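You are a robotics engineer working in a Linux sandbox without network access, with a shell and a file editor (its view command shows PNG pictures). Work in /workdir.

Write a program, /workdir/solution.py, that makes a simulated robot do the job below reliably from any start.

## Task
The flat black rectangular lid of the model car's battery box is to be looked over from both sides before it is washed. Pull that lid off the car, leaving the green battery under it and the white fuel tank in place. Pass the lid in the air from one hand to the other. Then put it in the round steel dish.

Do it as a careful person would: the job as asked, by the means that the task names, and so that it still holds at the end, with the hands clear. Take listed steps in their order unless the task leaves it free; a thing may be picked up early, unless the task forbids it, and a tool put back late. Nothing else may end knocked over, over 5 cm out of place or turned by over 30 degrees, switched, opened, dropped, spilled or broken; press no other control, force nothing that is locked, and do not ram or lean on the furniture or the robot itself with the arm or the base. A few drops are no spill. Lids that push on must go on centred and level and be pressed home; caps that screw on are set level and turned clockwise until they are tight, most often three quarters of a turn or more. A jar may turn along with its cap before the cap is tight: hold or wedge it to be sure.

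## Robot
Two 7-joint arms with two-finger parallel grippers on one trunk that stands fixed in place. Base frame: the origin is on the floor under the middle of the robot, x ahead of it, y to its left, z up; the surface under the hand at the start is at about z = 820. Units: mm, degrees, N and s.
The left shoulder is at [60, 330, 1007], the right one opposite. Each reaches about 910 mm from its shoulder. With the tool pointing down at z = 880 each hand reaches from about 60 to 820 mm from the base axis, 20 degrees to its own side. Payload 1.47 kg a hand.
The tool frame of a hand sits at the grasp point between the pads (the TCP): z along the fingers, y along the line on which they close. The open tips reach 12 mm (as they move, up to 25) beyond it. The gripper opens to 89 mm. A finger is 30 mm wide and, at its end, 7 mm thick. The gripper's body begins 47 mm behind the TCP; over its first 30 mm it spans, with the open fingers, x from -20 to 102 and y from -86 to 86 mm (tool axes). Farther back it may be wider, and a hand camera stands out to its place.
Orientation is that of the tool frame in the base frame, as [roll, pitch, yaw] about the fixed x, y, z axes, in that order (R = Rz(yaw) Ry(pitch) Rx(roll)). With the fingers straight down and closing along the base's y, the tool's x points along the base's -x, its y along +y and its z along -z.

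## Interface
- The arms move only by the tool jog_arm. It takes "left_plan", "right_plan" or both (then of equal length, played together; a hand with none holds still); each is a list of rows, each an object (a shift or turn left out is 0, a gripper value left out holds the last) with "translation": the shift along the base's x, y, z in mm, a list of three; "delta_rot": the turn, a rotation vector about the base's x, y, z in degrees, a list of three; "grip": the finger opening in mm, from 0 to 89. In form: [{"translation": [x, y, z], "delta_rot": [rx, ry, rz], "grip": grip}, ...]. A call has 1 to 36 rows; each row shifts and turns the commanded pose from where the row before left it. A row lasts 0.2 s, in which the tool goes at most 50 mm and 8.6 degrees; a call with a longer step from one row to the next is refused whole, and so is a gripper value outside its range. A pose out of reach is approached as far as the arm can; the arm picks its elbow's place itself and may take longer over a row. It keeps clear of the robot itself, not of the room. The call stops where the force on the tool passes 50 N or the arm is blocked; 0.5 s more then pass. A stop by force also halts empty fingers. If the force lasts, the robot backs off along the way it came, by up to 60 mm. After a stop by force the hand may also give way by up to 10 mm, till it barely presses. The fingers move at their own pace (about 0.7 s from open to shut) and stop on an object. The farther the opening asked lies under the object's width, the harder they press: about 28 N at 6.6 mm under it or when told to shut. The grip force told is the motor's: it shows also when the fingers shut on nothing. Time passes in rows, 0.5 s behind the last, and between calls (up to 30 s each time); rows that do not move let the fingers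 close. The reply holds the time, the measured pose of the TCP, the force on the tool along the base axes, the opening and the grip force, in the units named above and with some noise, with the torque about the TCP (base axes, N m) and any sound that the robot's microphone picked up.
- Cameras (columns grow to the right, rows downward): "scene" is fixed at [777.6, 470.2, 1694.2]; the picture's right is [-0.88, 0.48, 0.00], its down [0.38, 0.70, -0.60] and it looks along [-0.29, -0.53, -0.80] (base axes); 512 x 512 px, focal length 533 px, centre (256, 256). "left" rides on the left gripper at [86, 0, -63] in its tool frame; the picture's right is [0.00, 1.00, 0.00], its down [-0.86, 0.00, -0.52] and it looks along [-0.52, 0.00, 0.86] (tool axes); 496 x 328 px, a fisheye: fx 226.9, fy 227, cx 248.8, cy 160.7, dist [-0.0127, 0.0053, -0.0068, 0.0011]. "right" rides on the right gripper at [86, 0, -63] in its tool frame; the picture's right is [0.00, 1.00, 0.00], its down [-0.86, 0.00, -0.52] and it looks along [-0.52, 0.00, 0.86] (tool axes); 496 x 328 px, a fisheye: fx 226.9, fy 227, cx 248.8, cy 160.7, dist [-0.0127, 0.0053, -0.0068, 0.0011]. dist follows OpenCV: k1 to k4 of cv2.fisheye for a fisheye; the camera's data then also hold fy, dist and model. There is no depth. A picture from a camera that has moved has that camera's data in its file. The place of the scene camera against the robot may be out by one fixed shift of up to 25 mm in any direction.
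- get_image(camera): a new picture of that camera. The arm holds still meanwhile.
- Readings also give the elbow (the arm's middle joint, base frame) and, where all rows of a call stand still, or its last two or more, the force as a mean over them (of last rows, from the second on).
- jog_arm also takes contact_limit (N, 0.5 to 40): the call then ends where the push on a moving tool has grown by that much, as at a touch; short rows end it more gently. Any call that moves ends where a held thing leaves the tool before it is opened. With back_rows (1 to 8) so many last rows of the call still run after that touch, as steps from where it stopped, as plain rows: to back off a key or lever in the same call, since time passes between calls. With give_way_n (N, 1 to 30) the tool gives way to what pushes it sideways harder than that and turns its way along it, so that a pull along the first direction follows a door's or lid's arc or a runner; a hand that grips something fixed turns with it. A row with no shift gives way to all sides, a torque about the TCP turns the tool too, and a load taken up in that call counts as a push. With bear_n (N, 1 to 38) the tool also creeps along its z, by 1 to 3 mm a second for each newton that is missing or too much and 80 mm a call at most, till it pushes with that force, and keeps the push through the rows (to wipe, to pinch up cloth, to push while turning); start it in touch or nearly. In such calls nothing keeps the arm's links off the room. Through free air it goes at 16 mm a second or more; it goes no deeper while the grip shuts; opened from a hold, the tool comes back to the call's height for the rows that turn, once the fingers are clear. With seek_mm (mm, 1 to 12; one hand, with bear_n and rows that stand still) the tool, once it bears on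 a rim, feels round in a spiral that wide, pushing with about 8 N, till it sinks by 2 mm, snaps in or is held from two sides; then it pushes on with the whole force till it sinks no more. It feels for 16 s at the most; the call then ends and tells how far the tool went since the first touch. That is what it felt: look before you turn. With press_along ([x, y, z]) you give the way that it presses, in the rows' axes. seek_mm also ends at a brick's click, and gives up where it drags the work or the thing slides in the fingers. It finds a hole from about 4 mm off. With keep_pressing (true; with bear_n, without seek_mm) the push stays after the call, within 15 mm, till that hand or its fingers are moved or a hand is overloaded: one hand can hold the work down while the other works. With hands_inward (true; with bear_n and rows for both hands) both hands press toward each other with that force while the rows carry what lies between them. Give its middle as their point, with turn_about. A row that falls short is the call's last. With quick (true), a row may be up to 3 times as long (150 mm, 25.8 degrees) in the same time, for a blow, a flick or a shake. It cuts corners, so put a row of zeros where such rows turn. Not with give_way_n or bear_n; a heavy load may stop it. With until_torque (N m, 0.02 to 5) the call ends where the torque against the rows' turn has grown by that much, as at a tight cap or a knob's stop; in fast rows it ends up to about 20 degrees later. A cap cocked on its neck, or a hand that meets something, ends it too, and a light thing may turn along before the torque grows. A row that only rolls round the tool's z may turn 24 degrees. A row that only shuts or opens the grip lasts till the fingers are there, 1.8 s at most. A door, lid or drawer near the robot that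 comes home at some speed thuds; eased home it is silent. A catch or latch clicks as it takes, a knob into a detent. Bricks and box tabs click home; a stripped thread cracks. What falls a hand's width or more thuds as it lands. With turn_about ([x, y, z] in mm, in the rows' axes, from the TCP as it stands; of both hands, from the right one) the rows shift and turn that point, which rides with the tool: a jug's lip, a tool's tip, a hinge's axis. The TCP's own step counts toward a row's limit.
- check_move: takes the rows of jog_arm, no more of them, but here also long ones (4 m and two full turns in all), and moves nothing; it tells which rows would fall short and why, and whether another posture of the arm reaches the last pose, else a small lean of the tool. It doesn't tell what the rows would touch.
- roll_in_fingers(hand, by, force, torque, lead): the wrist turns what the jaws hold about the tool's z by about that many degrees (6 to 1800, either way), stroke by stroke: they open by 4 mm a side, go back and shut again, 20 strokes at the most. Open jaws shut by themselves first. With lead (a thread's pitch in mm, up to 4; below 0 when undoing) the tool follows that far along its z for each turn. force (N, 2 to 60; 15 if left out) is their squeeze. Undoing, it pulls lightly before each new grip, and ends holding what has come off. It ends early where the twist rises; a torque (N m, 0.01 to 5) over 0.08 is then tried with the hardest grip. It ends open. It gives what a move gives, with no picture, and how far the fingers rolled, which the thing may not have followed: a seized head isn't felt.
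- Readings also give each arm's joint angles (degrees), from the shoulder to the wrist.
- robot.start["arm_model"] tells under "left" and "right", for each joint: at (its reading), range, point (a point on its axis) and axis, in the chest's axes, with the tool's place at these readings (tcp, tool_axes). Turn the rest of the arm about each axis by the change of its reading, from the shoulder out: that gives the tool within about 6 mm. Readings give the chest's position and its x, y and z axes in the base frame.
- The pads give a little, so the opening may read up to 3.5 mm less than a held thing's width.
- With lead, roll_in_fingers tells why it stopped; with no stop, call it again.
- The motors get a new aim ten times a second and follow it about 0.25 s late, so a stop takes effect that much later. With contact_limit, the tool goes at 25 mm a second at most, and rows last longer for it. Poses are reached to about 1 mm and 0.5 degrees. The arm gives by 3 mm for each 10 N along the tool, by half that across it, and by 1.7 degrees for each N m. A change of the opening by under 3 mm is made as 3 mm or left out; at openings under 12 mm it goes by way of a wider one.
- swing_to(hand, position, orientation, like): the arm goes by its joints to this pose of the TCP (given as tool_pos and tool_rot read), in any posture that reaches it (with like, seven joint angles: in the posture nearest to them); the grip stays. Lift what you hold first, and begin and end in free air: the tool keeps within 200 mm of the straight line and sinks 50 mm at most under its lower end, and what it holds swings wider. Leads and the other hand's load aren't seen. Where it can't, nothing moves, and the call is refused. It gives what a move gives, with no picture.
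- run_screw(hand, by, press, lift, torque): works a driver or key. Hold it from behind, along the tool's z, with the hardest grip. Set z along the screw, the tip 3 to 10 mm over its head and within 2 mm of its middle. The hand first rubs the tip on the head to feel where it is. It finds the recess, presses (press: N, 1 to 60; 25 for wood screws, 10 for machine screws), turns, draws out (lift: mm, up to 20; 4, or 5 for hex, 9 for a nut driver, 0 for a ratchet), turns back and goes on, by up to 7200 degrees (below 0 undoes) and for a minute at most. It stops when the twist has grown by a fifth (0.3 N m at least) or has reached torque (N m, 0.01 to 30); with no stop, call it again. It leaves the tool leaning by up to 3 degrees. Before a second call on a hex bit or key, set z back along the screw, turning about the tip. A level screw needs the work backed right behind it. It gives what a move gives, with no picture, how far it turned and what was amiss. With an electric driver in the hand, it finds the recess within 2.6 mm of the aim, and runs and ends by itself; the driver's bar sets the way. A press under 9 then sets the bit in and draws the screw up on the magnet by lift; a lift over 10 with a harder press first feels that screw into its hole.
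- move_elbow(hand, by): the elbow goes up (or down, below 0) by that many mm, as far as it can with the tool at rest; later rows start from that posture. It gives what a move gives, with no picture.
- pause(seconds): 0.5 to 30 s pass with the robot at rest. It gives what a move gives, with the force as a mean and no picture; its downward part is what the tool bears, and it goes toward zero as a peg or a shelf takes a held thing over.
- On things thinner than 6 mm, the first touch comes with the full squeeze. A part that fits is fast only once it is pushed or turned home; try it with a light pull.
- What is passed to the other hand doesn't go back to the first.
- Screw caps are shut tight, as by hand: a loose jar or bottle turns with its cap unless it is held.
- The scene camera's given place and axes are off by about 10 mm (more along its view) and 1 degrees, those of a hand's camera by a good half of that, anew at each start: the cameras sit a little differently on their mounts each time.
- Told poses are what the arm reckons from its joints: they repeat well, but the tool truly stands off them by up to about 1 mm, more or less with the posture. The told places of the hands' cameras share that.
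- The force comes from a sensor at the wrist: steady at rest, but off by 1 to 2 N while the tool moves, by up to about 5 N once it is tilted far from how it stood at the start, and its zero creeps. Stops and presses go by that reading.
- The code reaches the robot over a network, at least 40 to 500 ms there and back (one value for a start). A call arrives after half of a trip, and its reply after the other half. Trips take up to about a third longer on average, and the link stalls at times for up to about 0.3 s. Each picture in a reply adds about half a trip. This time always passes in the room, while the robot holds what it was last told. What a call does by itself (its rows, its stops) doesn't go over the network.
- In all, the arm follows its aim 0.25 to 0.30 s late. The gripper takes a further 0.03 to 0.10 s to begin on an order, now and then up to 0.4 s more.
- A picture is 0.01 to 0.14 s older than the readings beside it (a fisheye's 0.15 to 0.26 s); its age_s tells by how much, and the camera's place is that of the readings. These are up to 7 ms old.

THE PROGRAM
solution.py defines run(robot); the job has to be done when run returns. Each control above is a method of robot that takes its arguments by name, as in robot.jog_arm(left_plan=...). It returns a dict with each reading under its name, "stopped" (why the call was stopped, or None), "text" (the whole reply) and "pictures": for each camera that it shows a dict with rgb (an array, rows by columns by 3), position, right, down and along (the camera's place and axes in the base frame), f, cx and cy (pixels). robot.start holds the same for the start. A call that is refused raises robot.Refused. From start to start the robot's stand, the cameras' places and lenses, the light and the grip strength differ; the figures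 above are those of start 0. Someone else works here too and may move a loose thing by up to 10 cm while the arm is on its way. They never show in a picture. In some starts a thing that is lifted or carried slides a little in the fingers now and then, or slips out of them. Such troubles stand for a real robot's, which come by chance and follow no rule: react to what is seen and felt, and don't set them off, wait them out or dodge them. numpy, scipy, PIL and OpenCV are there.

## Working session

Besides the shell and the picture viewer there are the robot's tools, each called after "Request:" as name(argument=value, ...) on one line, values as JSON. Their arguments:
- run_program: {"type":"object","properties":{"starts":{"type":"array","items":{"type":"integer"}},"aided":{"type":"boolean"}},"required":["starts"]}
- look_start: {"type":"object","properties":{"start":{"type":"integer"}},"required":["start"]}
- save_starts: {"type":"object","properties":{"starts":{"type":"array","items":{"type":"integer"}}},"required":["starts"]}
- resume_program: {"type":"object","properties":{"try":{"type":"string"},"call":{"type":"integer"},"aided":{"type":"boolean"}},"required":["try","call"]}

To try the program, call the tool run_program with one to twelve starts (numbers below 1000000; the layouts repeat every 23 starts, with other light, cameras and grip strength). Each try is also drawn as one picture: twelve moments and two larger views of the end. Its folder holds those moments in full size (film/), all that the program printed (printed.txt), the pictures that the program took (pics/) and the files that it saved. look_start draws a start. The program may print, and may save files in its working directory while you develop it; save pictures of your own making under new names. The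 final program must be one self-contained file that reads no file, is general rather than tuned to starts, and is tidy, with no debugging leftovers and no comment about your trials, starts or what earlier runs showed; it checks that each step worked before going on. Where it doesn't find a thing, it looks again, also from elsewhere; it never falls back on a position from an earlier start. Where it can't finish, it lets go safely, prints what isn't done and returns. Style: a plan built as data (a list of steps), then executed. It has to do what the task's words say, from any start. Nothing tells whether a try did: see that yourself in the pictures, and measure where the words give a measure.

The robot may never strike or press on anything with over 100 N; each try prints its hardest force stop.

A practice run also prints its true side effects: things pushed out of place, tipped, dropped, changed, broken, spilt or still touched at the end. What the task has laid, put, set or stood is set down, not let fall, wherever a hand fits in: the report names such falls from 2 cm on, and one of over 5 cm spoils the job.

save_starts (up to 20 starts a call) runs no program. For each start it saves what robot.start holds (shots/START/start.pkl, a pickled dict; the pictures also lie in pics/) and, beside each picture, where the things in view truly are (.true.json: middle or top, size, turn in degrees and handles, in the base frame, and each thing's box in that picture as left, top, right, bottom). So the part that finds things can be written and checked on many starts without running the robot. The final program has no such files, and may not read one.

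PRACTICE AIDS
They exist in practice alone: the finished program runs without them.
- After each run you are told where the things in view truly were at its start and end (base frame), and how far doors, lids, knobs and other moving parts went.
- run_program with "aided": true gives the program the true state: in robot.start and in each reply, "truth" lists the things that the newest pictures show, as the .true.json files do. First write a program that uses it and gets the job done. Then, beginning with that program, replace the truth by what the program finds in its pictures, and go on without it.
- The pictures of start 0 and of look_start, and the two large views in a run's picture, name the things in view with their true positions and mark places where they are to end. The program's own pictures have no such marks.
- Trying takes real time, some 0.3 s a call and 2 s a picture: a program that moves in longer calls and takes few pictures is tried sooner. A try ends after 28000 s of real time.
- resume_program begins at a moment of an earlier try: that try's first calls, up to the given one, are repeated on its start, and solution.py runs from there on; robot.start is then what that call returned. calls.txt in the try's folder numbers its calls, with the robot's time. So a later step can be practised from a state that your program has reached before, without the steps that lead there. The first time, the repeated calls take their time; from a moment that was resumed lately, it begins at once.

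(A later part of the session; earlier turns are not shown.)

```bash
cd /workdir; cat runs/013_start19/out.txt | cut -c1-210
```

```text
  see dish pic 0 0.45 [502.5 -60.  845. ] 0.0
  see car pic 1 0.65 [699.7  45.9 861.5] 126.0
3 t4.8 park_right/go r [ 330.2 -260.1 1079.9] F [ 0.   0.  -0.2] gap 88.8   lid [717.0, 60.0, 860.0] -57.0 0 dish [500.0, -50.0]
4 t9.2 measure_lid/look_from/go l [699.5  44.6 984. ] F [ 0.3 -0.4 -0.7] gap 88.8   lid [717.0, 60.0, 860.0] -57.0 0 dish [500.0, -50.0]
5 t10.3 measure_lid/look_from/look l [699.4  44.9 984.3] F [-0.1  0.2  0. ] gap 88.8   lid [717.0, 60.0, 860.0] -57.0 0 dish [500.0, -50.0]
  see seated_lid pic 2 0.81 [718.   63.7 861.5] 123.0
  see seated_lid pic 2 0.78 [718.4  63.6 861.5] 122.0
7 t13.2 measure_lid/go l [711.1  58.2 965.7] F [ 0.   0.2 -0.1] gap 88.8   lid [717.0, 60.0, 860.0] -57.0 0 dish [500.0, -50.0]
8 t14.7 measure_lid/look_from/go l [710.5  59.5 923.9] F [ 0.1 -0.1  0.1] gap 88.8   lid [717.0, 60.0, 860.0] -57.0 0 dish [500.0, -50.0]
9 t16.6 measure_lid/look_from/look l [710.3  59.6 923.1] F [0.  0.  0.1] gap 88.8   lid [717.0, 60.0, 860.0] -57.0 0 dish [500.0, -50.0]
  see seated_lid pic 3 0.85 [717.6  63.1 861.5] 122.0
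  see seated_lid pic 3 0.82 [717.1  63.2 861.5] 122.0
11 t22.9 measure_lid/look_from/go l [710.6  60.4 922.5] F [ 0.   0.7 -0.1] gap 88.8   lid [717.0, 60.0, 860.0] -57.0 0 dish [500.0, -50.0]
12 t24.1 measure_lid/look_from/look l [710.3  59.8 922.5] F [ 0.   0.2 -0.1] gap 88.8   lid [717.0, 60.0, 860.0] -57.0 0 dish [500.0, -50.0]
  see seated_lid pic 4 0.80 [718.5  57.8 861.5] 122.0
  see seated_lid pic 4 0.77 [718.   58.6 861.5] 123.0
14 t26.5 pull_lid_off/take_by_nub/go l [701.7  69.1 910.9] F [ 0.1 -0.1  0. ] gap 16.8   lid [717.0, 60.0, 860.0] -57.0 0 dish [500.0, -50.0]
15 t28.0 pull_lid_off/take_by_nub/go l [701.4  69.2 898.5] F [ 0.2  0.  -0.1] gap 16.8   lid [717.0, 60.0, 860.0] -57.0 0 dish [500.0, -50.0]
16 t31.7 pull_lid_off/take_by_nub/feel l [701.8  69.2 885.8] F [-0.1  0.1  0.8] gap 16.8 STOP the force on the tool change  lid [718.0, 60.0, 860.0] -57.0 0 dish [500.0, -50.0]
17 t33.2 pull_lid_off/take_by_nub/take l [701.4  68.8 885.7] F [-1.3 -1.   0. ] gap 7.2   lid [718.0, 60.0, 860.0] -57.0 0 dish [500.0, -50.0]
18 t35.0 pull_lid_off/carry/go l [702.1  69.  892.7] F [ 0.2  0.  -0.2] gap 7.2  ['heard: pop'] lid [718.0, 60.0, 867.0] -57.0 1 dish [500.0, -50.0]
19 t36.7 pull_lid_off/carry/go l [686.7  60.8 892.9] F [ 0.1 -0.2 -0.1] gap 7.2   lid [703.0, 52.0, 867.0] -57.0 1 dish [500.0, -50.0]
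20 t39.2 pull_lid_off/feel l [687.   59.9 888.4] F [0.1 0.2 0.4] gap 7.2 STOP the force on the tool change  lid [703.0, 51.0, 863.0] -57.0 2 dish [500.0, -50.0]
21 t40.6 pull_lid_off/release l [687.   59.9 888.4] F [0.  0.1 0. ] gap 17.3   lid [703.0, 51.0, 862.0] -57.0 5 dish [500.0, -50.0]
22 t41.9 pull_lid_off/rise_to/go l [686.6  59.8 905.4] F [0.  0.1 0.2] gap 17.3   lid [703.0, 51.0, 862.0] -57.0 5 dish [500.0, -50.0]
23 t43.1 pick_lid_up/take_by_sides/go l [693.   67.4 907.4] F [ 0.4  0.4 -0.3] gap 39.2   lid [703.0, 51.0, 862.0] -57.0 5 dish [500.0, -50.0]
24 t44.7 pick_lid_up/take_by_sides/go l [693.2  67.3 895.3] F [ 0.1  0.  -0.1] gap 39.2   lid [703.0, 51.0, 862.0] -57.0 5 dish [500.0, -50.0]
25 t48.8 pick_lid_up/take_by_sides/feel l [694.3  66.6 881.5] F [-0.2  0.   0.7] gap 39.2 STOP the force on the tool change  lid [703.0, 51.0, 862.0] -57.0 5 dish [500.0, -50.0]
26 t50.0 pick_lid_up/take_by_sides/go l [693.3  67.2 881.3] F [0.  0.1 0. ] gap 39.2   lid [703.0, 51.0, 862.0] -57.0 5 dish [500.0, -50.0]
27 t51.3 pick_lid_up/take_by_sides/take l [693.5  67.1 881.6] F [0.1 0.2 0.1] gap 28.5   lid [703.0, 51.0, 862.0] -58.0 3 dish [500.0, -50.0]
28 t52.8 pick_lid_up/carry/go l [693.5  66.7 901.6] F [ 0.1 -0.1 -0.1] gap 28.5   lid [703.0, 51.0, 882.0] -58.0 3 dish [500.0, -50.0]
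29 t54.9 offer_lid/carry/go l [594.    3.7 911.1] F [ 0.1  0.1 -0.3] gap 28.5   lid [604.0, -12.0, 891.0] -58.0 3 dish [500.0, -50.0]
30 t57.5 offer_lid/make_right_ready/go r [ 603.7 -136.  1019.9] F [ 0.  -0.5  0.9] gap 49.9   lid [604.0, -12.0, 892.0] -58.0 3 dish [500.0, -50.0]
31 t59.8 offer_lid/carry/go l [603.8  12.  921.2] F [ 0.   0.1 -0.1] gap 28.5   lid [604.0, -12.0, 910.0] -90.0 23 dish [500.0, -50.0]
32 t61.5 pass_lid/go r [604.2 -75.3 955.9] F [-0.1 -0.7 -0.4] gap 49.9   lid [604.0, -12.0, 910.0] -90.0 23 dish [500.0, -50.0]
33 t64.3 pass_lid/feel r [603.9 -43.3 926.7] F [ 0.2 -0.5  0. ] gap 49.9   lid [604.0, -12.0, 910.0] -90.0 23 dish [500.0, -50.0]
34 t65.6 pass_lid/take r [603.9 -43.7 927. ] F [-0.4 -0.5  0. ] gap 28.5   lid [604.0, -12.0, 910.0] -90.0 23 dish [500.0, -50.0]
35 t67.0 pass_lid/release l [604.1  11.9 921.2] F [ 0.1 -0.1  0. ] gap 38.4   lid [604.0, -12.0, 909.0] -90.0 23 dish [500.0, -50.0]
36 t68.5 pass_lid/go l [603.5  24.2 954.3] F [ 0.1  0.4 -0.4] gap 38.4   lid [604.0, -12.0, 909.0] -90.0 23 dish [500.0, -50.0]
37 t69.7 pass_lid r [604.  -43.6 926.9] F [ 0.2 -0.6  0. ] gap 28.5   lid [604.0, -12.0, 909.0] -90.0 23 dish [500.0, -50.0]
38 t71.0 park_left/rise_to/go l [603.3  23.9 984.5] F [ 0.5  0.2 -0.1] gap 38.4   lid [604.0, -12.0, 909.0] -90.0 23 dish [500.0, -50.0]
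39 t74.0 park_left/go l [ 330.5  260.6 1080.2] F [0.1 0.9 0. ] gap 38.4   lid [604.0, -12.0, 909.0] -90.0 23 dish [500.0, -50.0]
40 t75.9 bring_over_dish/carry/go r [502.3 -91.9 899.4] F [ 0.2 -0.5  0.2] gap 28.5   lid [503.0, -60.0, 882.0] -90.0 23 dish [500.0, -50.0]
41 t77.1 bring_over_dish/look r [502.7 -91.7 899.2] F [ 0.5 -0.2  0.1] gap 28.5   lid [503.0, -60.0, 881.0] -90.0 23 dish [500.0, -50.0]
  see dish pic 5 0.51 [498.  -55.5 833. ] 0.0
43 t79.2 set_lid_down/carry/go r [498.3 -87.9 883.7] F [ 0.  -0.5  0.1] gap 28.5   lid [499.0, -56.0, 866.0] -90.0 23 dish [500.0, -50.0]
44 t84.8 set_lid_down/feel r [497.7 -87.6 860.2] F [ 0.5 -0.5  1. ] gap 28.5 STOP the force on the tool change  lid [498.0, -56.0, 842.0] -90.0 23 dish [500.0, -50.0]
45 t86.1 set_lid_down/release r [497.7 -87.6 860.1] F [ 0.4 -0.6  0. ] gap 38.4   lid [499.0, -61.0, 831.0] -89.0 0 dish [500.0, -50.0]
46 t87.9 set_lid_down/rise_to/go r [497.9 -88.2 929.5] F [ 0.2 -0.3  0. ] gap 38.4   lid [499.0, -61.0, 831.0] -89.0 0 dish [500.0, -50.0]
47 t89.0 check_lid_in_dish/look r [498.1 -87.9 929.5] F [ 0.3 -0.5 -0.1] gap 38.4   lid [499.0, -61.0, 831.0] -89.0 0 dish [500.0, -50.0]
  see dish pic 6 0.43 [498.  -55.5 837. ] 0.0
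  see loose_lid pic 6 0.51 [497.3 -64.5 820. ] 92.0
49 t91.5 park_right/rise_to/go r [497.8 -88.  965.4] F [-0.1 -0.2 -0.2] gap 38.4   lid [499.0, -61.0, 831.0] -89.0 0 dish [500.0, -50.0]
50 t93.9 park_right/go r [ 329.5 -260.6 1079.6] F [ 0.4 -0.4 -0.5] gap 38.4   lid [499.0, -61.0, 831.0] -89.0 0 dish [500.0, -50.0]
PRINT Done: the lid lies in the dish.
```

View /workdir/runs/013_start19/film.png

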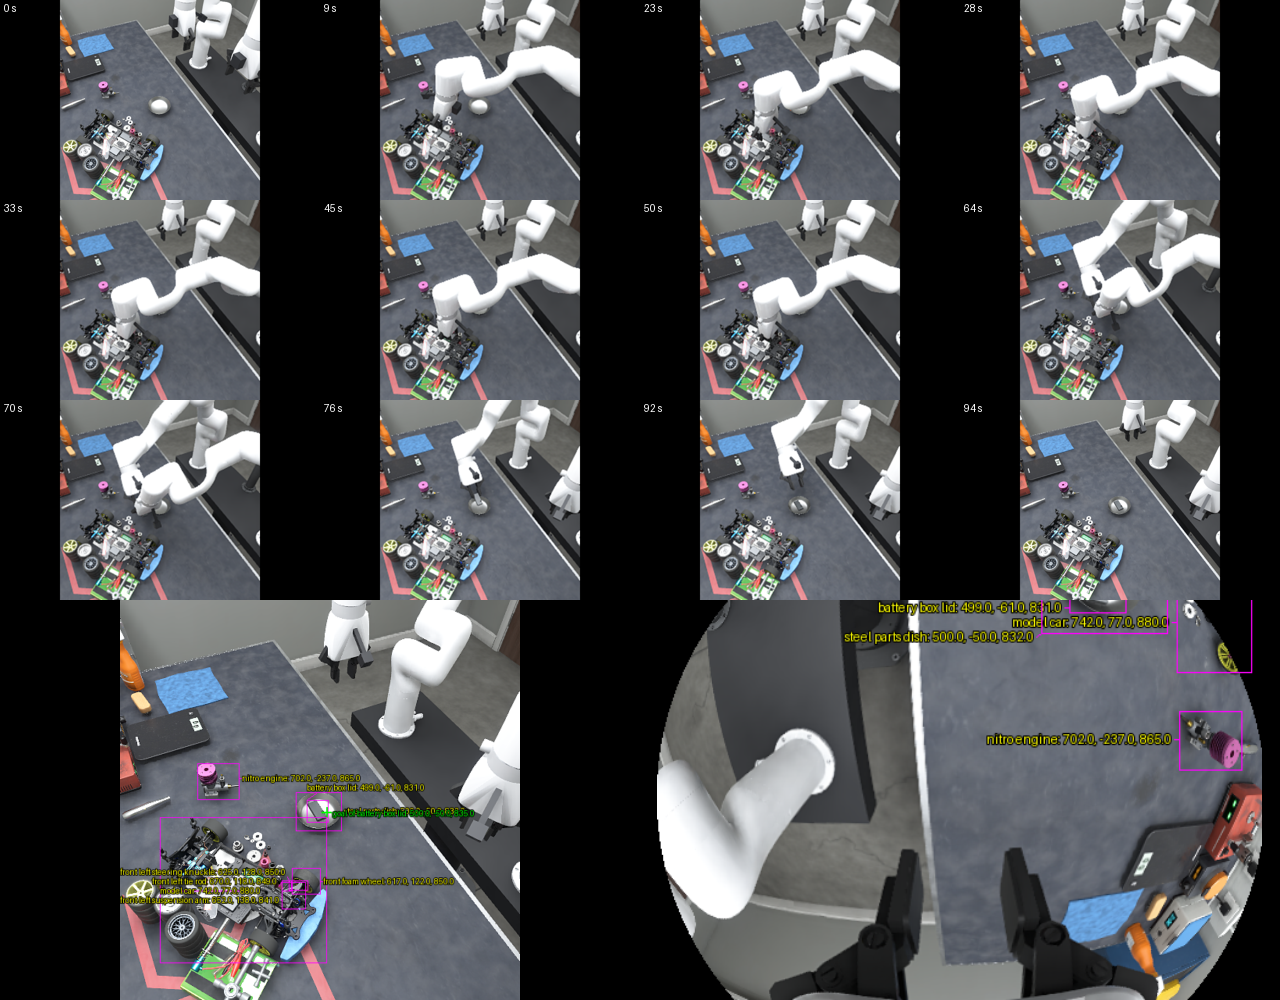

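Request:
run_program(starts=[7,10,21,22,24,25,27,28,30,31,32,33], aided=true)

```text
start 7: the program ran to its end; ended at 76 s after 50 calls; force stops 0; side effects: none; picture: runs/014_start7/film.png
truly, at the start (base frame, mm): model car middle [741.0, 128.0, 880.0], turned -57.0 degrees; battery box lid middle [717.0, 110.0, 860.0], turned -57.0 degrees; steel parts dish middle [500.0, 0.0, 832.0], turned -90.0 degrees; front foam wheel middle [616.0, 173.0, 850.0], turned -57.0 degrees; front left steering knuckle middle [624.0, 178.0, 850.0], turned to -0.0 degrees (shut -18.0, open 18.0)
truly, at the end (base frame, mm): model car middle [742.0, 128.0, 880.0], turned -57.0 degrees; battery box lid middle [515.0, -2.0, 831.0], turned -89.0 degrees; steel parts dish middle [500.0, 0.0, 832.0], turned -90.0 degrees; front foam wheel middle [616.0, 173.0, 850.0], turned -57.0 degrees; front left steering knuckle middle [624.0, 178.0, 850.0], turned to -0.1 degrees (shut -18.0, open 18.0); front left suspension arm middle [652.0, 189.0, 841.0], turned to -0.0 degrees (shut 0.0, open 4.0); front left tie rod middle [670.0, 168.0, 849.0], turned to 0.1 degrees (shut -20.0, open 20.0); exhaust coupler middle [655.0, 115.0, 833.0], turned -90.0 degrees; front belt pulley middle [671.0, 137.0, 842.0], turned to 1.5 degrees (shut 0.0, open 360.0); exhaust coupler middle [667.0, 100.0, 833.0], turned -90.0 degrees
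truly, parts that move: front left steering knuckle turns from -18 (shut) to 18 (open) degrees: -0 at the start, -0.1 to -0 on the way, -0.1 at the end; tank lid turns from 0 (shut) to 85 (open) degrees: -0 at the start, -0 to -0 on the way, -0 at the end; front belt pulley turns from 0 (shut) to 360 (open) degrees: 1.4 at the start, 1.4 to 2.3 on the way, 1.5 at the end; front left tie rod turns from -20 (shut) to 20 (open) degrees: 0 at the start, 0 to 0.1 on the way, 0.1 at the end; brake lever turns from 0 (shut) to 25 (open) degrees: -0 at the start, -0 to -0 on the way, -0 at the end; rear belt pulley turns from 0 (shut) to 360 (open) degrees: 1.9 at the start, 1.9 to 2.1 on the way, 2.1 at the end; front right tie rod turns from -20 (shut) to 20 (open) degrees: 0 at the start, 0 to 0 on the way, 0 at the end; front left suspension arm turns from 0 (shut) to 4 (open) degrees: -0 at the start, -0 to -0 on the way, -0 at the end
Done: the lid lies in the dish.

start 10: the program ran to its end; ended at 72 s after 49 calls; force stops 0; side effects: none; picture: runs/014_start10/film.png
truly, at the start (base frame, mm): model car middle [741.0, 128.0, 880.0], turned -57.0 degrees; battery box lid middle [717.0, 110.0, 860.0], turned -57.0 degrees; steel parts dish middle [500.0, 0.0, 832.0], turned -90.0 degrees; front foam wheel middle [616.0, 173.0, 850.0], turned -57.0 degrees; front left suspension arm middle [652.0, 189.0, 841.0], turned to -0.0 degrees (shut 0.0, open 4.0); front left tie rod middle [670.0, 168.0, 849.0], turned to 0.0 degrees (shut -20.0, open 20.0); front belt pulley middle [671.0, 137.0, 842.0], turned to 1.4 degrees (shut 0.0, open 360.0); exhaust coupler middle [655.0, 115.0, 833.0], turned -90.0 degrees; exhaust coupler middle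 [667.0, 100.0, 833.0], turned -90.0 degrees; exhaust coupler middle [681.0, 83.0, 833.0], turned -90.0 degrees; pinion gear middle [654.0, 39.0, 824.0], turned -90.0 degrees; clutch nut middle [669.0, 54.0, 830.0], turned -80.0 degrees; front right suspension arm middle [725.0, 236.0, 841.0], turned to -0.0 degrees (shut 0.0, open 4.0); tank lid middle [751.0, 145.0, 877.0], turned to -0.0 degrees (shut 0.0, open 85.0); front right tie rod middle [738.0, 213.0, 849.0], turned to 0.0 degrees (shut -20.0, open 20.0); front right steering knuckle middle [743.0, 256.0, 850.0], turned to -0.0 degrees (shut -18.0, open 18.0)
truly, at the end (base frame, mm): model car middle [742.0, 127.0, 880.0], turned -57.0 degrees; battery box lid middle [497.0, -5.0, 831.0], turned -90.0 degrees; steel parts dish middle [500.0, 0.0, 832.0], turned -90.0 degrees; front foam wheel middle [617.0, 173.0, 850.0], turned -57.0 degrees; front left steering knuckle middle [625.0, 178.0, 850.0], turned to -0.0 degrees (shut -18.0, open 18.0); front left suspension arm middle [652.0, 189.0, 841.0], turned to -0.0 degrees (shut 0.0, open 4.0); front left tie rod middle [670.0, 168.0, 849.0], turned to 0.0 degrees (shut -20.0, open 20.0); exhaust coupler middle [655.0, 115.0, 833.0], turned -90.0 degrees; front belt pulley middle [671.0, 137.0, 842.0], turned to 2.0 degrees (shut 0.0, open 360.0); exhaust coupler middle [667.0, 100.0, 833.0], turned -90.0 degrees
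truly, parts that move: front left suspension arm turns from 0 (shut) to 4 (open) degrees: -0 at the start, -0 to -0 on the way, -0 at the end; front left tie rod turns from -20 (shut) to 20 (open) degrees: 0 at the start, 0 to 0 on the way, 0 at the end; front belt pulley turns from 0 (shut) to 360 (open) degrees: 1.4 at the start, 1.4 to 2.2 on the way, 2 at the end; front right suspension arm turns from 0 (shut) to 4 (open) degrees: -0 at the start, -0 to -0 on the way, -0 at the end; tank lid turns from 0 (shut) to 85 (open) degrees: -0 at the start, -0 to -0 on the way, -0 at the end; front right tie rod turns from -20 (shut) to 20 (open) degrees: 0 at the start, 0 to 0 on the way, 0 at the end; front right steering knuckle turns from -18 (shut) to 18 (open) degrees: -0 at the start, -0 to -0 on the way, -0 at the end; rear belt pulley turns from 0 (shut) to 360 (open) degrees: 1.9 at the start, 1.9 to 2.7 on the way, 2.7 at the end
Done: the lid lies in the dish.

start 21: the program ran to its end; ended at 82 s after 52 calls; force stops 0; side effects: none; picture: runs/014_start21/film.png
truly, at the start (base frame, mm): model car middle [741.0, 78.0, 880.0], turned -57.0 degrees; battery box lid middle [717.0, 60.0, 860.0], turned -57.0 degrees; steel parts dish middle [500.0, -50.0, 832.0], turned -90.0 degrees; front foam wheel middle [616.0, 123.0, 850.0], turned -57.0 degrees; front left steering knuckle middle [624.0, 128.0, 850.0], turned to -0.0 degrees (shut -18.0, open 18.0); clutch shoe middle [667.0, -54.0, 822.0], turned -51.0 degrees
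truly, at the end (base frame, mm): model car middle [742.0, 78.0, 880.0], turned -57.0 degrees; battery box lid middle [496.0, -53.0, 831.0], turned -89.0 degrees; steel parts dish middle [500.0, -50.0, 832.0], turned -90.0 degrees; front foam wheel middle [616.0, 123.0, 850.0], turned -57.0 degrees; front left steering knuckle middle [624.0, 128.0, 850.0], turned to -0.1 degrees (shut -18.0, open 18.0); front left suspension arm middle [652.0, 139.0, 841.0], turned to -0.0 degrees (shut 0.0, open 4.0); front left tie rod middle [670.0, 118.0, 849.0], turned to 0.1 degrees (shut -20.0, open 20.0); nitro engine middle [702.0, -237.0, 865.0], turned -110.0 degrees
truly, parts that move: front left steering knuckle turns from -18 (shut) to 18 (open) degrees: -0 at the start, -0.1 to -0 on the way, -0.1 at the end; tank lid turns from 0 (shut) to 85 (open) degrees: -0 at the start, -0 to -0 on the way, -0 at the end; front belt pulley turns from 0 (shut) to 360 (open) degrees: 1.4 at the start, 1.1 to 2.6 on the way, 1.3 at the end; front left tie rod turns from -20 (shut) to 20 (open) degrees: 0 at the start, 0 to 0.1 on the way, 0.1 at the end; brake lever turns from 0 (shut) to 25 (open) degrees: -0 at the start, -0 to -0 on the way, -0 at the end; rear belt pulley turns from 0 (shut) to 360 (open) degrees: 1.9 at the start, 1.8 to 1.9 on the way, 1.8 at the end; front right tie rod turns from -20 (shut) to 20 (open) degrees: 0 at the start, 0 to 0 on the way, 0 at the end; front left suspension arm turns from 0 (shut) to 4 (open) degrees: -0 at the start, -0 to -0 on the way, -0 at the end
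Done: the lid lies in the dish.

start 22: the program ran to its end; ended at 77 s after 49 calls; force stops 0; side effects: none; picture: runs/014_start22/film.png
truly, at the start (base frame, mm): model car middle [741.0, 78.0, 880.0], turned -57.0 degrees; battery box lid middle [717.0, 60.0, 860.0], turned -57.0 degrees; steel parts dish middle [500.0, -50.0, 832.0], turned -90.0 degrees; front foam wheel middle [616.0, 123.0, 850.0], turned -57.0 degrees; front left steering knuckle middle [624.0, 128.0, 850.0], turned to -0.0 degrees (shut -18.0, open 18.0)
truly, at the end (base frame, mm): model car middle [742.0, 77.0, 880.0], turned -57.0 degrees; battery box lid middle [505.0, -57.0, 831.0], turned -90.0 degrees; steel parts dish middle [500.0, -50.0, 832.0], turned -90.0 degrees; front foam wheel middle [617.0, 122.0, 850.0], turned -57.0 degrees; front left steering knuckle middle [625.0, 127.0, 850.0], turned to -0.1 degrees (shut -18.0, open 18.0); front left suspension arm middle [653.0, 138.0, 841.0], turned to -0.0 degrees (shut 0.0, open 4.0); front left tie rod middle [670.0, 117.0, 849.0], turned to 0.1 degrees (shut -20.0, open 20.0); nitro engine middle [702.0, -237.0, 865.0], turned -110.0 degrees
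truly, parts that move: front left steering knuckle turns from -18 (shut) to 18 (open) degrees: -0 at the start, -0.1 to -0 on the way, -0.1 at the end; tank lid turns from 0 (shut) to 85 (open) degrees: -0 at the start, -0 to -0 on the way, -0 at the end; front belt pulley turns from 0 (shut) to 360 (open) degrees: 1.4 at the start, 1.4 to 3.9 on the way, 3.9 at the end; front left tie rod turns from -20 (shut) to 20 (open) degrees: 0 at the start, 0 to 0.1 on the way, 0.1 at the end; front left suspension arm turns from 0 (shut) to 4 (open) degrees: -0 at the start, -0 to -0 on the way, -0 at the end; rear belt pulley turns from 0 (shut) to 360 (open) degrees: 1.9 at the start, 1.9 to 5.3 on the way, 5.3 at the end; front right tie rod turns from -20 (shut) to 20 (open) degrees: 0 at the start, 0 to 0 on the way, 0 at the end; receiver switch slides from 0 (shut) to 6 (open) mm: 0 at the start, 0 to 0 on the way, 0 at the end
Done: the lid lies in the dish.

start 24: the program ran to its end; ended at 99 s after 50 calls; force stops 0; side effects: none; picture: runs/014_start24/film.png
truly, at the start (base frame, mm): model car middle [741.0, 128.0, 880.0], turned -57.0 degrees; battery box lid middle [717.0, 110.0, 860.0], turned -57.0 degrees; steel parts dish middle [500.0, 0.0, 832.0], turned -90.0 degrees; front foam wheel middle [616.0, 173.0, 850.0], turned -57.0 degrees; front left steering knuckle middle [624.0, 178.0, 850.0], turned to -0.0 degrees (shut -18.0, open 18.0)
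truly, at the end (base frame, mm): model car middle [742.0, 127.0, 880.0], turned -57.0 degrees; battery box lid middle [496.0, -5.0, 831.0], turned -90.0 degrees; steel parts dish middle [500.0, 0.0, 832.0], turned -90.0 degrees; front foam wheel middle [617.0, 173.0, 850.0], turned -57.0 degrees; front left steering knuckle middle [625.0, 178.0, 850.0], turned to -0.1 degrees (shut -18.0, open 18.0); front left suspension arm middle [652.0, 189.0, 841.0], turned to -0.0 degrees (shut 0.0, open 4.0); front left tie rod middle [670.0, 168.0, 849.0], turned to 0.1 degrees (shut -20.0, open 20.0); exhaust coupler middle [655.0, 115.0, 833.0], turned -90.0 degrees; front belt pulley middle [671.0, 137.0, 842.0], turned to 1.8 degrees (shut 0.0, open 360.0); exhaust coupler middle [667.0, 100.0, 833.0], turned -90.0 degrees
truly, parts that move: front left steering knuckle turns from -18 (shut) to 18 (open) degrees: -0 at the start, -0.1 to -0 on the way, -0.1 at the end; tank lid turns from 0 (shut) to 85 (open) degrees: -0 at the start, -0 to -0 on the way, -0 at the end; front belt pulley turns from 0 (shut) to 360 (open) degrees: 1.4 at the start, 1.4 to 3.1 on the way, 1.8 at the end; front left tie rod turns from -20 (shut) to 20 (open) degrees: 0 at the start, 0 to 0.1 on the way, 0.1 at the end; front left suspension arm turns from 0 (shut) to 4 (open) degrees: -0 at the start, -0 to -0 on the way, -0 at the end; front right tie rod turns from -20 (shut) to 20 (open) degrees: 0 at the start, 0 to 0 on the way, 0 at the end; receiver switch slides from 0 (shut) to 6 (open) mm: 0 at the start, 0 to 0 on the way, 0 at the end; rear belt pulley turns from 0 (shut) to 360 (open) degrees: 2.4 at the start, 2.4 to 2.4 on the way, 2.4 at the end
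Done: the lid lies in the dish.

start 25: the program ran to its end; ended at 80 s after 49 calls; force stops 0; side effects: none; picture: runs/014_start25/film.png
truly, at the start (base frame, mm): model car middle [741.0, 78.0, 880.0], turned -57.0 degrees; battery box lid middle [717.0, 60.0, 860.0], turned -57.0 degrees; steel parts dish middle [500.0, -50.0, 832.0], turned -90.0 degrees
truly, at the end (base frame, mm): model car middle [742.0, 77.0, 880.0], turned -57.0 degrees; battery box lid middle [506.0, -54.0, 831.0], turned -89.0 degrees; steel parts dish middle [500.0, -50.0, 832.0], turned -90.0 degrees; front foam wheel middle [616.0, 122.0, 850.0], turned -57.0 degrees; front left steering knuckle middle [624.0, 128.0, 850.0], turned to -0.0 degrees (shut -18.0, open 18.0); front left suspension arm middle [652.0, 138.0, 841.0], turned to -0.0 degrees (shut 0.0, open 4.0); front left tie rod middle [670.0, 118.0, 849.0], turned to 0.0 degrees (shut -20.0, open 20.0); nitro engine middle [702.0, -237.0, 865.0], turned -110.0 degrees
truly, parts that move: tank lid turns from 0 (shut) to 85 (open) degrees: -0 at the start, -0 to -0 on the way, -0 at the end; front belt pulley turns from 0 (shut) to 360 (open) degrees: 1.4 at the start, 1.4 to 2.2 on the way, 2.1 at the end; front left tie rod turns from -20 (shut) to 20 (open) degrees: 0 at the start, 0 to 0 on the way, 0 at the end; front right tie rod turns from -20 (shut) to 20 (open) degrees: 0 at the start, 0 to 0 on the way, 0 at the end; front left suspension arm turns from 0 (shut) to 4 (open) degrees: -0 at the start, -0 to -0 on the way, -0 at the end; brake lever turns from 0 (shut) to 25 (open) degrees: -0 at the start, -0 to -0 on the way, -0 at the end; front left steering knuckle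 turns from -18 (shut) to 18 (open) degrees: -0 at the start, -0 to -0 on the way, -0 at the end; rear belt pulley turns from 0 (shut) to 360 (open) degrees: 1.9 at the start, 1.9 to 2.9 on the way, 2.9 at the end
Done: the lid lies in the dish.

start 27: the program ran to its end; ended at 104 s after 71 calls; force stops 0; side effects: none; picture: runs/014_start27/film.png
truly, at the start (base frame, mm): model car middle [741.0, 128.0, 880.0], turned -57.0 degrees; battery box lid middle [717.0, 110.0, 860.0], turned -57.0 degrees; steel parts dish middle [500.0, 0.0, 832.0], turned -90.0 degrees; clutch shoe middle [667.0, -4.0, 822.0], turned -51.0 degrees; clutch shoe middle [669.0, 22.0, 822.0], turned -54.0 degrees; front foam wheel middle [616.0, 173.0, 850.0], turned -57.0 degrees; clutch nut middle [669.0, 54.0, 830.0], turned -80.0 degrees; exhaust coupler middle [655.0, 115.0, 833.0], turned -90.0 degrees; front left steering knuckle middle [624.0, 178.0, 850.0], turned to -0.0 degrees (shut -18.0, open 18.0)
truly, at the end (base frame, mm): model car middle [742.0, 127.0, 880.0], turned -57.0 degrees; battery box lid middle [499.0, -6.0, 831.0], turned -90.0 degrees; steel parts dish middle [500.0, 0.0, 832.0], turned -90.0 degrees; front foam wheel middle [616.0, 172.0, 850.0], turned -57.0 degrees; front left steering knuckle middle [624.0, 177.0, 850.0], turned to -0.1 degrees (shut -18.0, open 18.0); front left suspension arm middle [652.0, 188.0, 841.0], turned to -0.0 degrees (shut 0.0, open 4.0); front left tie rod middle [670.0, 168.0, 849.0], turned to 0.1 degrees (shut -20.0, open 20.0); exhaust coupler middle [655.0, 115.0, 833.0], turned -90.0 degrees; front belt pulley middle [671.0, 136.0, 842.0], turned to 2.1 degrees (shut 0.0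, open 360.0); exhaust coupler middle [667.0, 100.0, 833.0], turned -90.0 degrees
truly, parts that move: front left steering knuckle turns from -18 (shut) to 18 (open) degrees: -0 at the start, -0.1 to -0 on the way, -0.1 at the end; tank lid turns from 0 (shut) to 85 (open) degrees: -0 at the start, -0 to -0 on the way, -0 at the end; front belt pulley turns from 0 (shut) to 360 (open) degrees: 1.4 at the start, 1.4 to 3.3 on the way, 2.1 at the end; front left tie rod turns from -20 (shut) to 20 (open) degrees: 0 at the start, 0 to 0.1 on the way, 0.1 at the end; front left suspension arm turns from 0 (shut) to 4 (open) degrees: -0 at the start, -0 to 0.2 on the way, -0 at the end; front right tie rod turns from -20 (shut) to 20 (open) degrees: 0 at the start, 0 to 0 on the way, 0 at the end; rear belt pulley turns from 0 (shut) to 360 (open) degrees: 1.9 at the start, 1.9 to 2.9 on the way, 2.9 at the end; receiver switch slides from 0 (shut) to 6 (open) mm: 0 at the start, 0 to 0 on the way, 0 at the end
Trying to pull the lid off the car: the lid left the left hand
Done: the lid lies in the dish.

start 28: the program ran to its end; ended at 170 s after 108 calls; force stops 0; side effects: none; picture: runs/014_start28/film.png
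truly, at the start (base frame, mm): model car middle [741.0, 78.0, 880.0], turned -57.0 degrees; battery box lid middle [717.0, 60.0, 860.0], turned -57.0 degrees; steel parts dish middle [500.0, -50.0, 832.0], turned -90.0 degrees; front foam wheel middle [616.0, 123.0, 850.0], turned -57.0 degrees
truly, at the end (base frame, mm): model car middle [742.0, 77.0, 880.0], turned -57.0 degrees; battery box lid middle [499.0, -56.0, 828.0], turned -84.0 degrees; steel parts dish middle [500.0, -50.0, 832.0], turned -90.0 degrees; front foam wheel middle [617.0, 122.0, 850.0], turned -57.0 degrees; front left steering knuckle middle [625.0, 127.0, 850.0], turned to -0.1 degrees (shut -18.0, open 18.0); front left suspension arm middle [652.0, 138.0, 841.0], turned to -0.0 degrees (shut 0.0, open 4.0); front left tie rod middle [670.0, 118.0, 849.0], turned to 0.1 degrees (shut -20.0, open 20.0); nitro engine middle [702.0, -237.0, 865.0], turned -110.0 degrees
truly, parts that move: tank lid turns from 0 (shut) to 85 (open) degrees: -0 at the start, -0 to -0 on the way, -0 at the end; front belt pulley turns from 0 (shut) to 360 (open) degrees: 1.4 at the start, 1.4 to 4 on the way, 2.4 at the end; front left tie rod turns from -20 (shut) to 20 (open) degrees: 0 at the start, 0 to 0.1 on the way, 0.1 at the end; front left suspension arm turns from 0 (shut) to 4 (open) degrees: -0 at the start, -0 to -0 on the way, -0 at the end; front left steering knuckle turns from -18 (shut) to 18 (open) degrees: -0 at the start, -0.1 to -0 on the way, -0.1 at the end; front right tie rod turns from -20 (shut) to 20 (open) degrees: 0 at the start, 0 to 0 on the way, 0 at the end; rear belt pulley turns from 0 (shut) to 360 (open) degrees: 1.9 at the start, 1.9 to 4.8 on the way, 3.3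 at the end; receiver switch slides from 0 (shut) to 6 (open) mm: 0 at the start, 0 to 0 on the way, 0 at the end
Trying to pick the lid up: the lid left the left hand
Trying to offer the lid to the right hand: the lid left the left hand
Trying to offer the lid to the right hand: the lid is not to be seen
Done: the lid lies in the dish.

start 30: the program ran to its end; ended at 92 s after 50 calls; force stops 0; side effects: none; picture: runs/014_start30/film.png
truly, at the start (base frame, mm): model car middle [741.0, 128.0, 880.0], turned -57.0 degrees; battery box lid middle [717.0, 111.0, 860.0], turned -57.0 degrees; steel parts dish middle [500.0, 0.0, 832.0], turned -90.0 degrees; clutch shoe middle [667.0, -4.0, 822.0], turned -51.0 degrees; pinion gear middle [654.0, 39.0, 824.0], turned -90.0 degrees; front foam wheel middle [616.0, 173.0, 850.0], turned -57.0 degrees; front left steering knuckle middle [624.0, 178.0, 850.0], turned to -0.0 degrees (shut -18.0, open 18.0); clutch shoe middle [669.0, 23.0, 822.0], turned -54.0 degrees; nitro engine middle [702.0, -187.0, 865.0], turned -110.0 degrees; clutch nut middle [669.0, 55.0, 830.0], turned -80.0 degrees
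truly, at the end (base frame, mm): model car middle [742.0, 127.0, 880.0], turned -57.0 degrees; battery box lid middle [500.0, -1.0, 831.0], turned -89.0 degrees; steel parts dish middle [500.0, 0.0, 832.0], turned -90.0 degrees; front foam wheel middle [617.0, 173.0, 850.0], turned -57.0 degrees; front left steering knuckle middle [625.0, 178.0, 850.0], turned to -0.1 degrees (shut -18.0, open 18.0); front left suspension arm middle [652.0, 189.0, 841.0], turned to -0.0 degrees (shut 0.0, open 4.0); front left tie rod middle [670.0, 168.0, 849.0], turned to 0.1 degrees (shut -20.0, open 20.0); exhaust coupler middle [655.0, 115.0, 833.0], turned -90.0 degrees; front belt pulley middle [671.0, 137.0, 842.0], turned to 2.3 degrees (shut 0.0, open 360.0); exhaust coupler middle [667.0, 100.0, 833.0], turned -90.0 degrees; nitro engine middle [702.0, -187.0, 865.0], turned -110.0 degrees
truly, parts that move: front left steering knuckle turns from -18 (shut) to 18 (open) degrees: -0 at the start, -0.1 to -0 on the way, -0.1 at the end; tank lid turns from 0 (shut) to 85 (open) degrees: -0 at the start, -0 to -0 on the way, -0 at the end; front belt pulley turns from 0 (shut) to 360 (open) degrees: 1.4 at the start, 1.4 to 3.1 on the way, 2.3 at the end; front left tie rod turns from -20 (shut) to 20 (open) degrees: 0 at the start, 0 to 0.1 on the way, 0.1 at the end; brake lever turns from 0 (shut) to 25 (open) degrees: -0 at the start, -0 to -0 on the way, -0 at the end; front right tie rod turns from -20 (shut) to 20 (open) degrees: 0 at the start, 0 to 0 on the way, 0 at the end; front left suspension arm turns from 0 (shut) to 4 (open) degrees: -0 at the start, -0 to -0 on the way, -0 at the end; receiver switch slides from 0 (shut) to 6 (open) mm: 0 at the start, 0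 to 0 on the way, 0 at the end
Done: the lid lies in the dish.

start 31: the program ran to its end; ended at 80 s after 49 calls; force stops 0; side effects: none; picture: runs/014_start31/film.png
truly, at the start (base frame, mm): model car middle [741.0, 78.0, 880.0], turned -57.0 degrees; battery box lid middle [717.0, 60.0, 860.0], turned -57.0 degrees; steel parts dish middle [500.0, -50.0, 832.0], turned -90.0 degrees; front foam wheel middle [616.0, 123.0, 850.0], turned -57.0 degrees; front left steering knuckle middle [624.0, 128.0, 850.0], turned to -0.0 degrees (shut -18.0, open 18.0)
truly, at the end (base frame, mm): model car middle [742.0, 77.0, 880.0], turned -57.0 degrees; battery box lid middle [493.0, -54.0, 831.0], turned -91.0 degrees; steel parts dish middle [500.0, -50.0, 832.0], turned -90.0 degrees; front foam wheel middle [616.0, 123.0, 850.0], turned -57.0 degrees; front left steering knuckle middle [624.0, 128.0, 850.0], turned to -0.1 degrees (shut -18.0, open 18.0); front left suspension arm middle [652.0, 139.0, 841.0], turned to -0.0 degrees (shut 0.0, open 4.0); front left tie rod middle [670.0, 118.0, 849.0], turned to 0.1 degrees (shut -20.0, open 20.0); nitro engine middle [702.0, -237.0, 865.0], turned -110.0 degrees
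truly, parts that move: front left steering knuckle turns from -18 (shut) to 18 (open) degrees: -0 at the start, -0.1 to -0 on the way, -0.1 at the end; tank lid turns from 0 (shut) to 85 (open) degrees: -0 at the start, -0 to -0 on the way, -0 at the end; front belt pulley turns from 0 (shut) to 360 (open) degrees: 1.4 at the start, 1.4 to 2.5 on the way, 1.8 at the end; front left tie rod turns from -20 (shut) to 20 (open) degrees: 0 at the start, 0 to 0.1 on the way, 0.1 at the end; front right tie rod turns from -20 (shut) to 20 (open) degrees: 0 at the start, 0 to 0 on the way, 0 at the end; front left suspension arm turns from 0 (shut) to 4 (open) degrees: -0 at the start, -0 to -0 on the way, -0 at the end; brake lever turns from 0 (shut) to 25 (open) degrees: -0 at the start, -0 to -0 on the way, -0 at the end; receiver switch slides from 0 (shut) to 6 (open) mm: 0 at the start, 0 to 0 on the way, 0 at the end
Done: the lid lies in the dish.

start 32: the program ran to its end; ended at 206 s after 101 calls; force stops 0; side effects: none; picture: runs/014_start32/film.png
truly, at the start (base frame, mm): model car middle [691.0, 78.0, 880.0], turned -57.0 degrees; battery box lid middle [667.0, 60.0, 860.0], turned -57.0 degrees; steel parts dish middle [450.0, -50.0, 832.0], turned -90.0 degrees; front foam wheel middle [566.0, 123.0, 850.0], turned -57.0 degrees; front left suspension arm middle [602.0, 139.0, 841.0], turned to -0.0 degrees (shut 0.0, open 4.0)
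truly, at the end (base frame, mm): model car middle [690.0, 77.0, 880.0], turned -57.0 degrees; battery box lid middle [447.0, -51.0, 831.0], turned -90.0 degrees; steel parts dish middle [450.0, -50.0, 832.0], turned -90.0 degrees; front foam wheel middle [565.0, 121.0, 850.0], turned -57.0 degrees; front left steering knuckle middle [573.0, 127.0, 850.0], turned to -0.1 degrees (shut -18.0, open 18.0); front left suspension arm middle [601.0, 137.0, 841.0], turned to -0.0 degrees (shut 0.0, open 4.0); front left tie rod middle [618.0, 117.0, 849.0], turned to 0.1 degrees (shut -20.0, open 20.0); nitro engine middle [652.0, -237.0, 865.0], turned -110.0 degrees; front belt pulley middle [620.0, 86.0, 842.0], turned to 1.9 degrees (shut 0.0, open 360.0); exhaust coupler middle [605.0, 65.0, 833.0], turned -90.0 degrees; front right suspension arm middle [673.0, 185.0, 841.0], turned to -0.0 degrees (shut 0.0, open 4.0); front right steering knuckle middle [691.0, 205.0, 850.0], turned to -0.1 degrees (shut -18.0, open 18.0); exhaust coupler middle [617.0, 50.0, 833.0], turned -90.0 degrees; front right tie rod middle [687.0, 162.0, 849.0], turned to 0.1 degrees (shut -20.0, open 20.0); clutch shoe middle [617.0, -54.0, 822.0], turned -51.0 degrees; front foam wheel middle [699.0, 210.0, 850.0], turned -57.0 degrees
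truly, parts that move: front left suspension arm turns from 0 (shut) to 4 (open) degrees: -0 at the start, -0 to 2.3 on the way, -0 at the end; tank lid turns from 0 (shut) to 85 (open) degrees: -0 at the start, -0 to -0 on the way, -0 at the end; front belt pulley turns from 0 (shut) to 360 (open) degrees: 1.4 at the start, 1.2 to 4.5 on the way, 1.9 at the end; front left tie rod turns from -20 (shut) to 20 (open) degrees: 0 at the start, 0 to 0.1 on the way, 0.1 at the end; rear belt pulley turns from 0 (shut) to 360 (open) degrees: 1.9 at the start, 1.6 to 5.5 on the way, 2.6 at the end; brake lever turns from 0 (shut) to 25 (open) degrees: -0 at the start, -0 to -0 on the way, -0 at the end; front left steering knuckle turns from -18 (shut) to 18 (open) degrees: -0 at the start, -0.1 to -0 on the way, -0.1 at the end; front right tie rod turns from -20 (shut) to 20 (open) degrees: 0 at the start, 0 to 0.1 on the way, 0.1 at the end
Trying to pull the lid off the car: the lid left the left hand
Trying to pull the lid off the car: the left hand did not get where it should (stopped in row 1 (left hand): the held thing left the tool; the commanded pose is now the measured one)
Trying to pull the lid off the car: the left fingers shut to 0.0 mm, which is not the lid
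Trying to pick the lid up: the left hand did not get where it should (None)
Trying to pick the lid up: the left hand did not get where it should (None)
Trying to pick the lid up: the left hand did not get where it should (None)
Trying to pick the lid up: the left hand did not get where it should (None)
Done: the lid lies in the dish.

start 33: the program ran to its end; ended at 79 s after 50 calls; force stops 0; side effects: none; picture: runs/014_start33/film.png
truly, at the start (base frame, mm): model car middle [741.0, 128.0, 880.0], turned -57.0 degrees; battery box lid middle [717.0, 110.0, 860.0], turned -57.0 degrees; steel parts dish middle [500.0, 0.0, 832.0], turned -90.0 degrees; front foam wheel middle [616.0, 173.0, 850.0], turned -57.0 degrees; front left steering knuckle middle [624.0, 178.0, 850.0], turned to -0.0 degrees (shut -18.0, open 18.0); front left suspension arm middle [652.0, 189.0, 841.0], turned to -0.0 degrees (shut 0.0, open 4.0); front left tie rod middle [670.0, 168.0, 849.0], turned to 0.0 degrees (shut -20.0, open 20.0); front belt pulley middle [671.0, 137.0, 842.0], turned to 1.4 degrees (shut 0.0, open 360.0); exhaust coupler middle [655.0, 115.0, 833.0], turned -90.0 degrees
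truly, at the end (base frame, mm): model car middle [742.0, 127.0, 880.0], turned -57.0 degrees; battery box lid middle [500.0, -1.0, 831.0], turned -90.0 degrees; steel parts dish middle [500.0, 0.0, 832.0], turned -90.0 degrees; front foam wheel middle [617.0, 173.0, 850.0], turned -57.0 degrees; front left steering knuckle middle [625.0, 178.0, 850.0], turned to -0.1 degrees (shut -18.0, open 18.0); front left suspension arm middle [652.0, 189.0, 841.0], turned to -0.0 degrees (shut 0.0, open 4.0); front left tie rod middle [670.0, 168.0, 849.0], turned to 0.1 degrees (shut -20.0, open 20.0); exhaust coupler middle [655.0, 115.0, 833.0], turned -90.0 degrees; front belt pulley middle [671.0, 137.0, 842.0], turned to 2.0 degrees (shut 0.0, open 360.0); exhaust coupler middle [667.0, 100.0, 833.0], turned -90.0 degrees
truly, parts that move: front left steering knuckle turns from -18 (shut) to 18 (open) degrees: -0 at the start, -0.1 to -0 on the way, -0.1 at the end; front left suspension arm turns from 0 (shut) to 4 (open) degrees: -0 at the start, -0 to -0 on the way, -0 at the end; front left tie rod turns from -20 (shut) to 20 (open) degrees: 0 at the start, 0 to 0.1 on the way, 0.1 at the end; front belt pulley turns from 0 (shut) to 360 (open) degrees: 1.4 at the start, 1.4 to 2.2 on the way, 2 at the end; tank lid turns from 0 (shut) to 85 (open) degrees: -0 at the start, -0 to -0 on the way, -0 at the end; front right tie rod turns from -20 (shut) to 20 (open) degrees: 0 at the start, 0 to 0.1 on the way, 0.1 at the end; brake lever turns from 0 (shut) to 25 (open) degrees: -0 at the start, -0 to -0 on the way, -0 at the end; rear belt pulley turns from 0 (shut) to 360 (open) degrees: 1.9 at the start, 1.9 to 2.7 on the way, 2.7 at the end
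Done: the lid lies in the dish.
```

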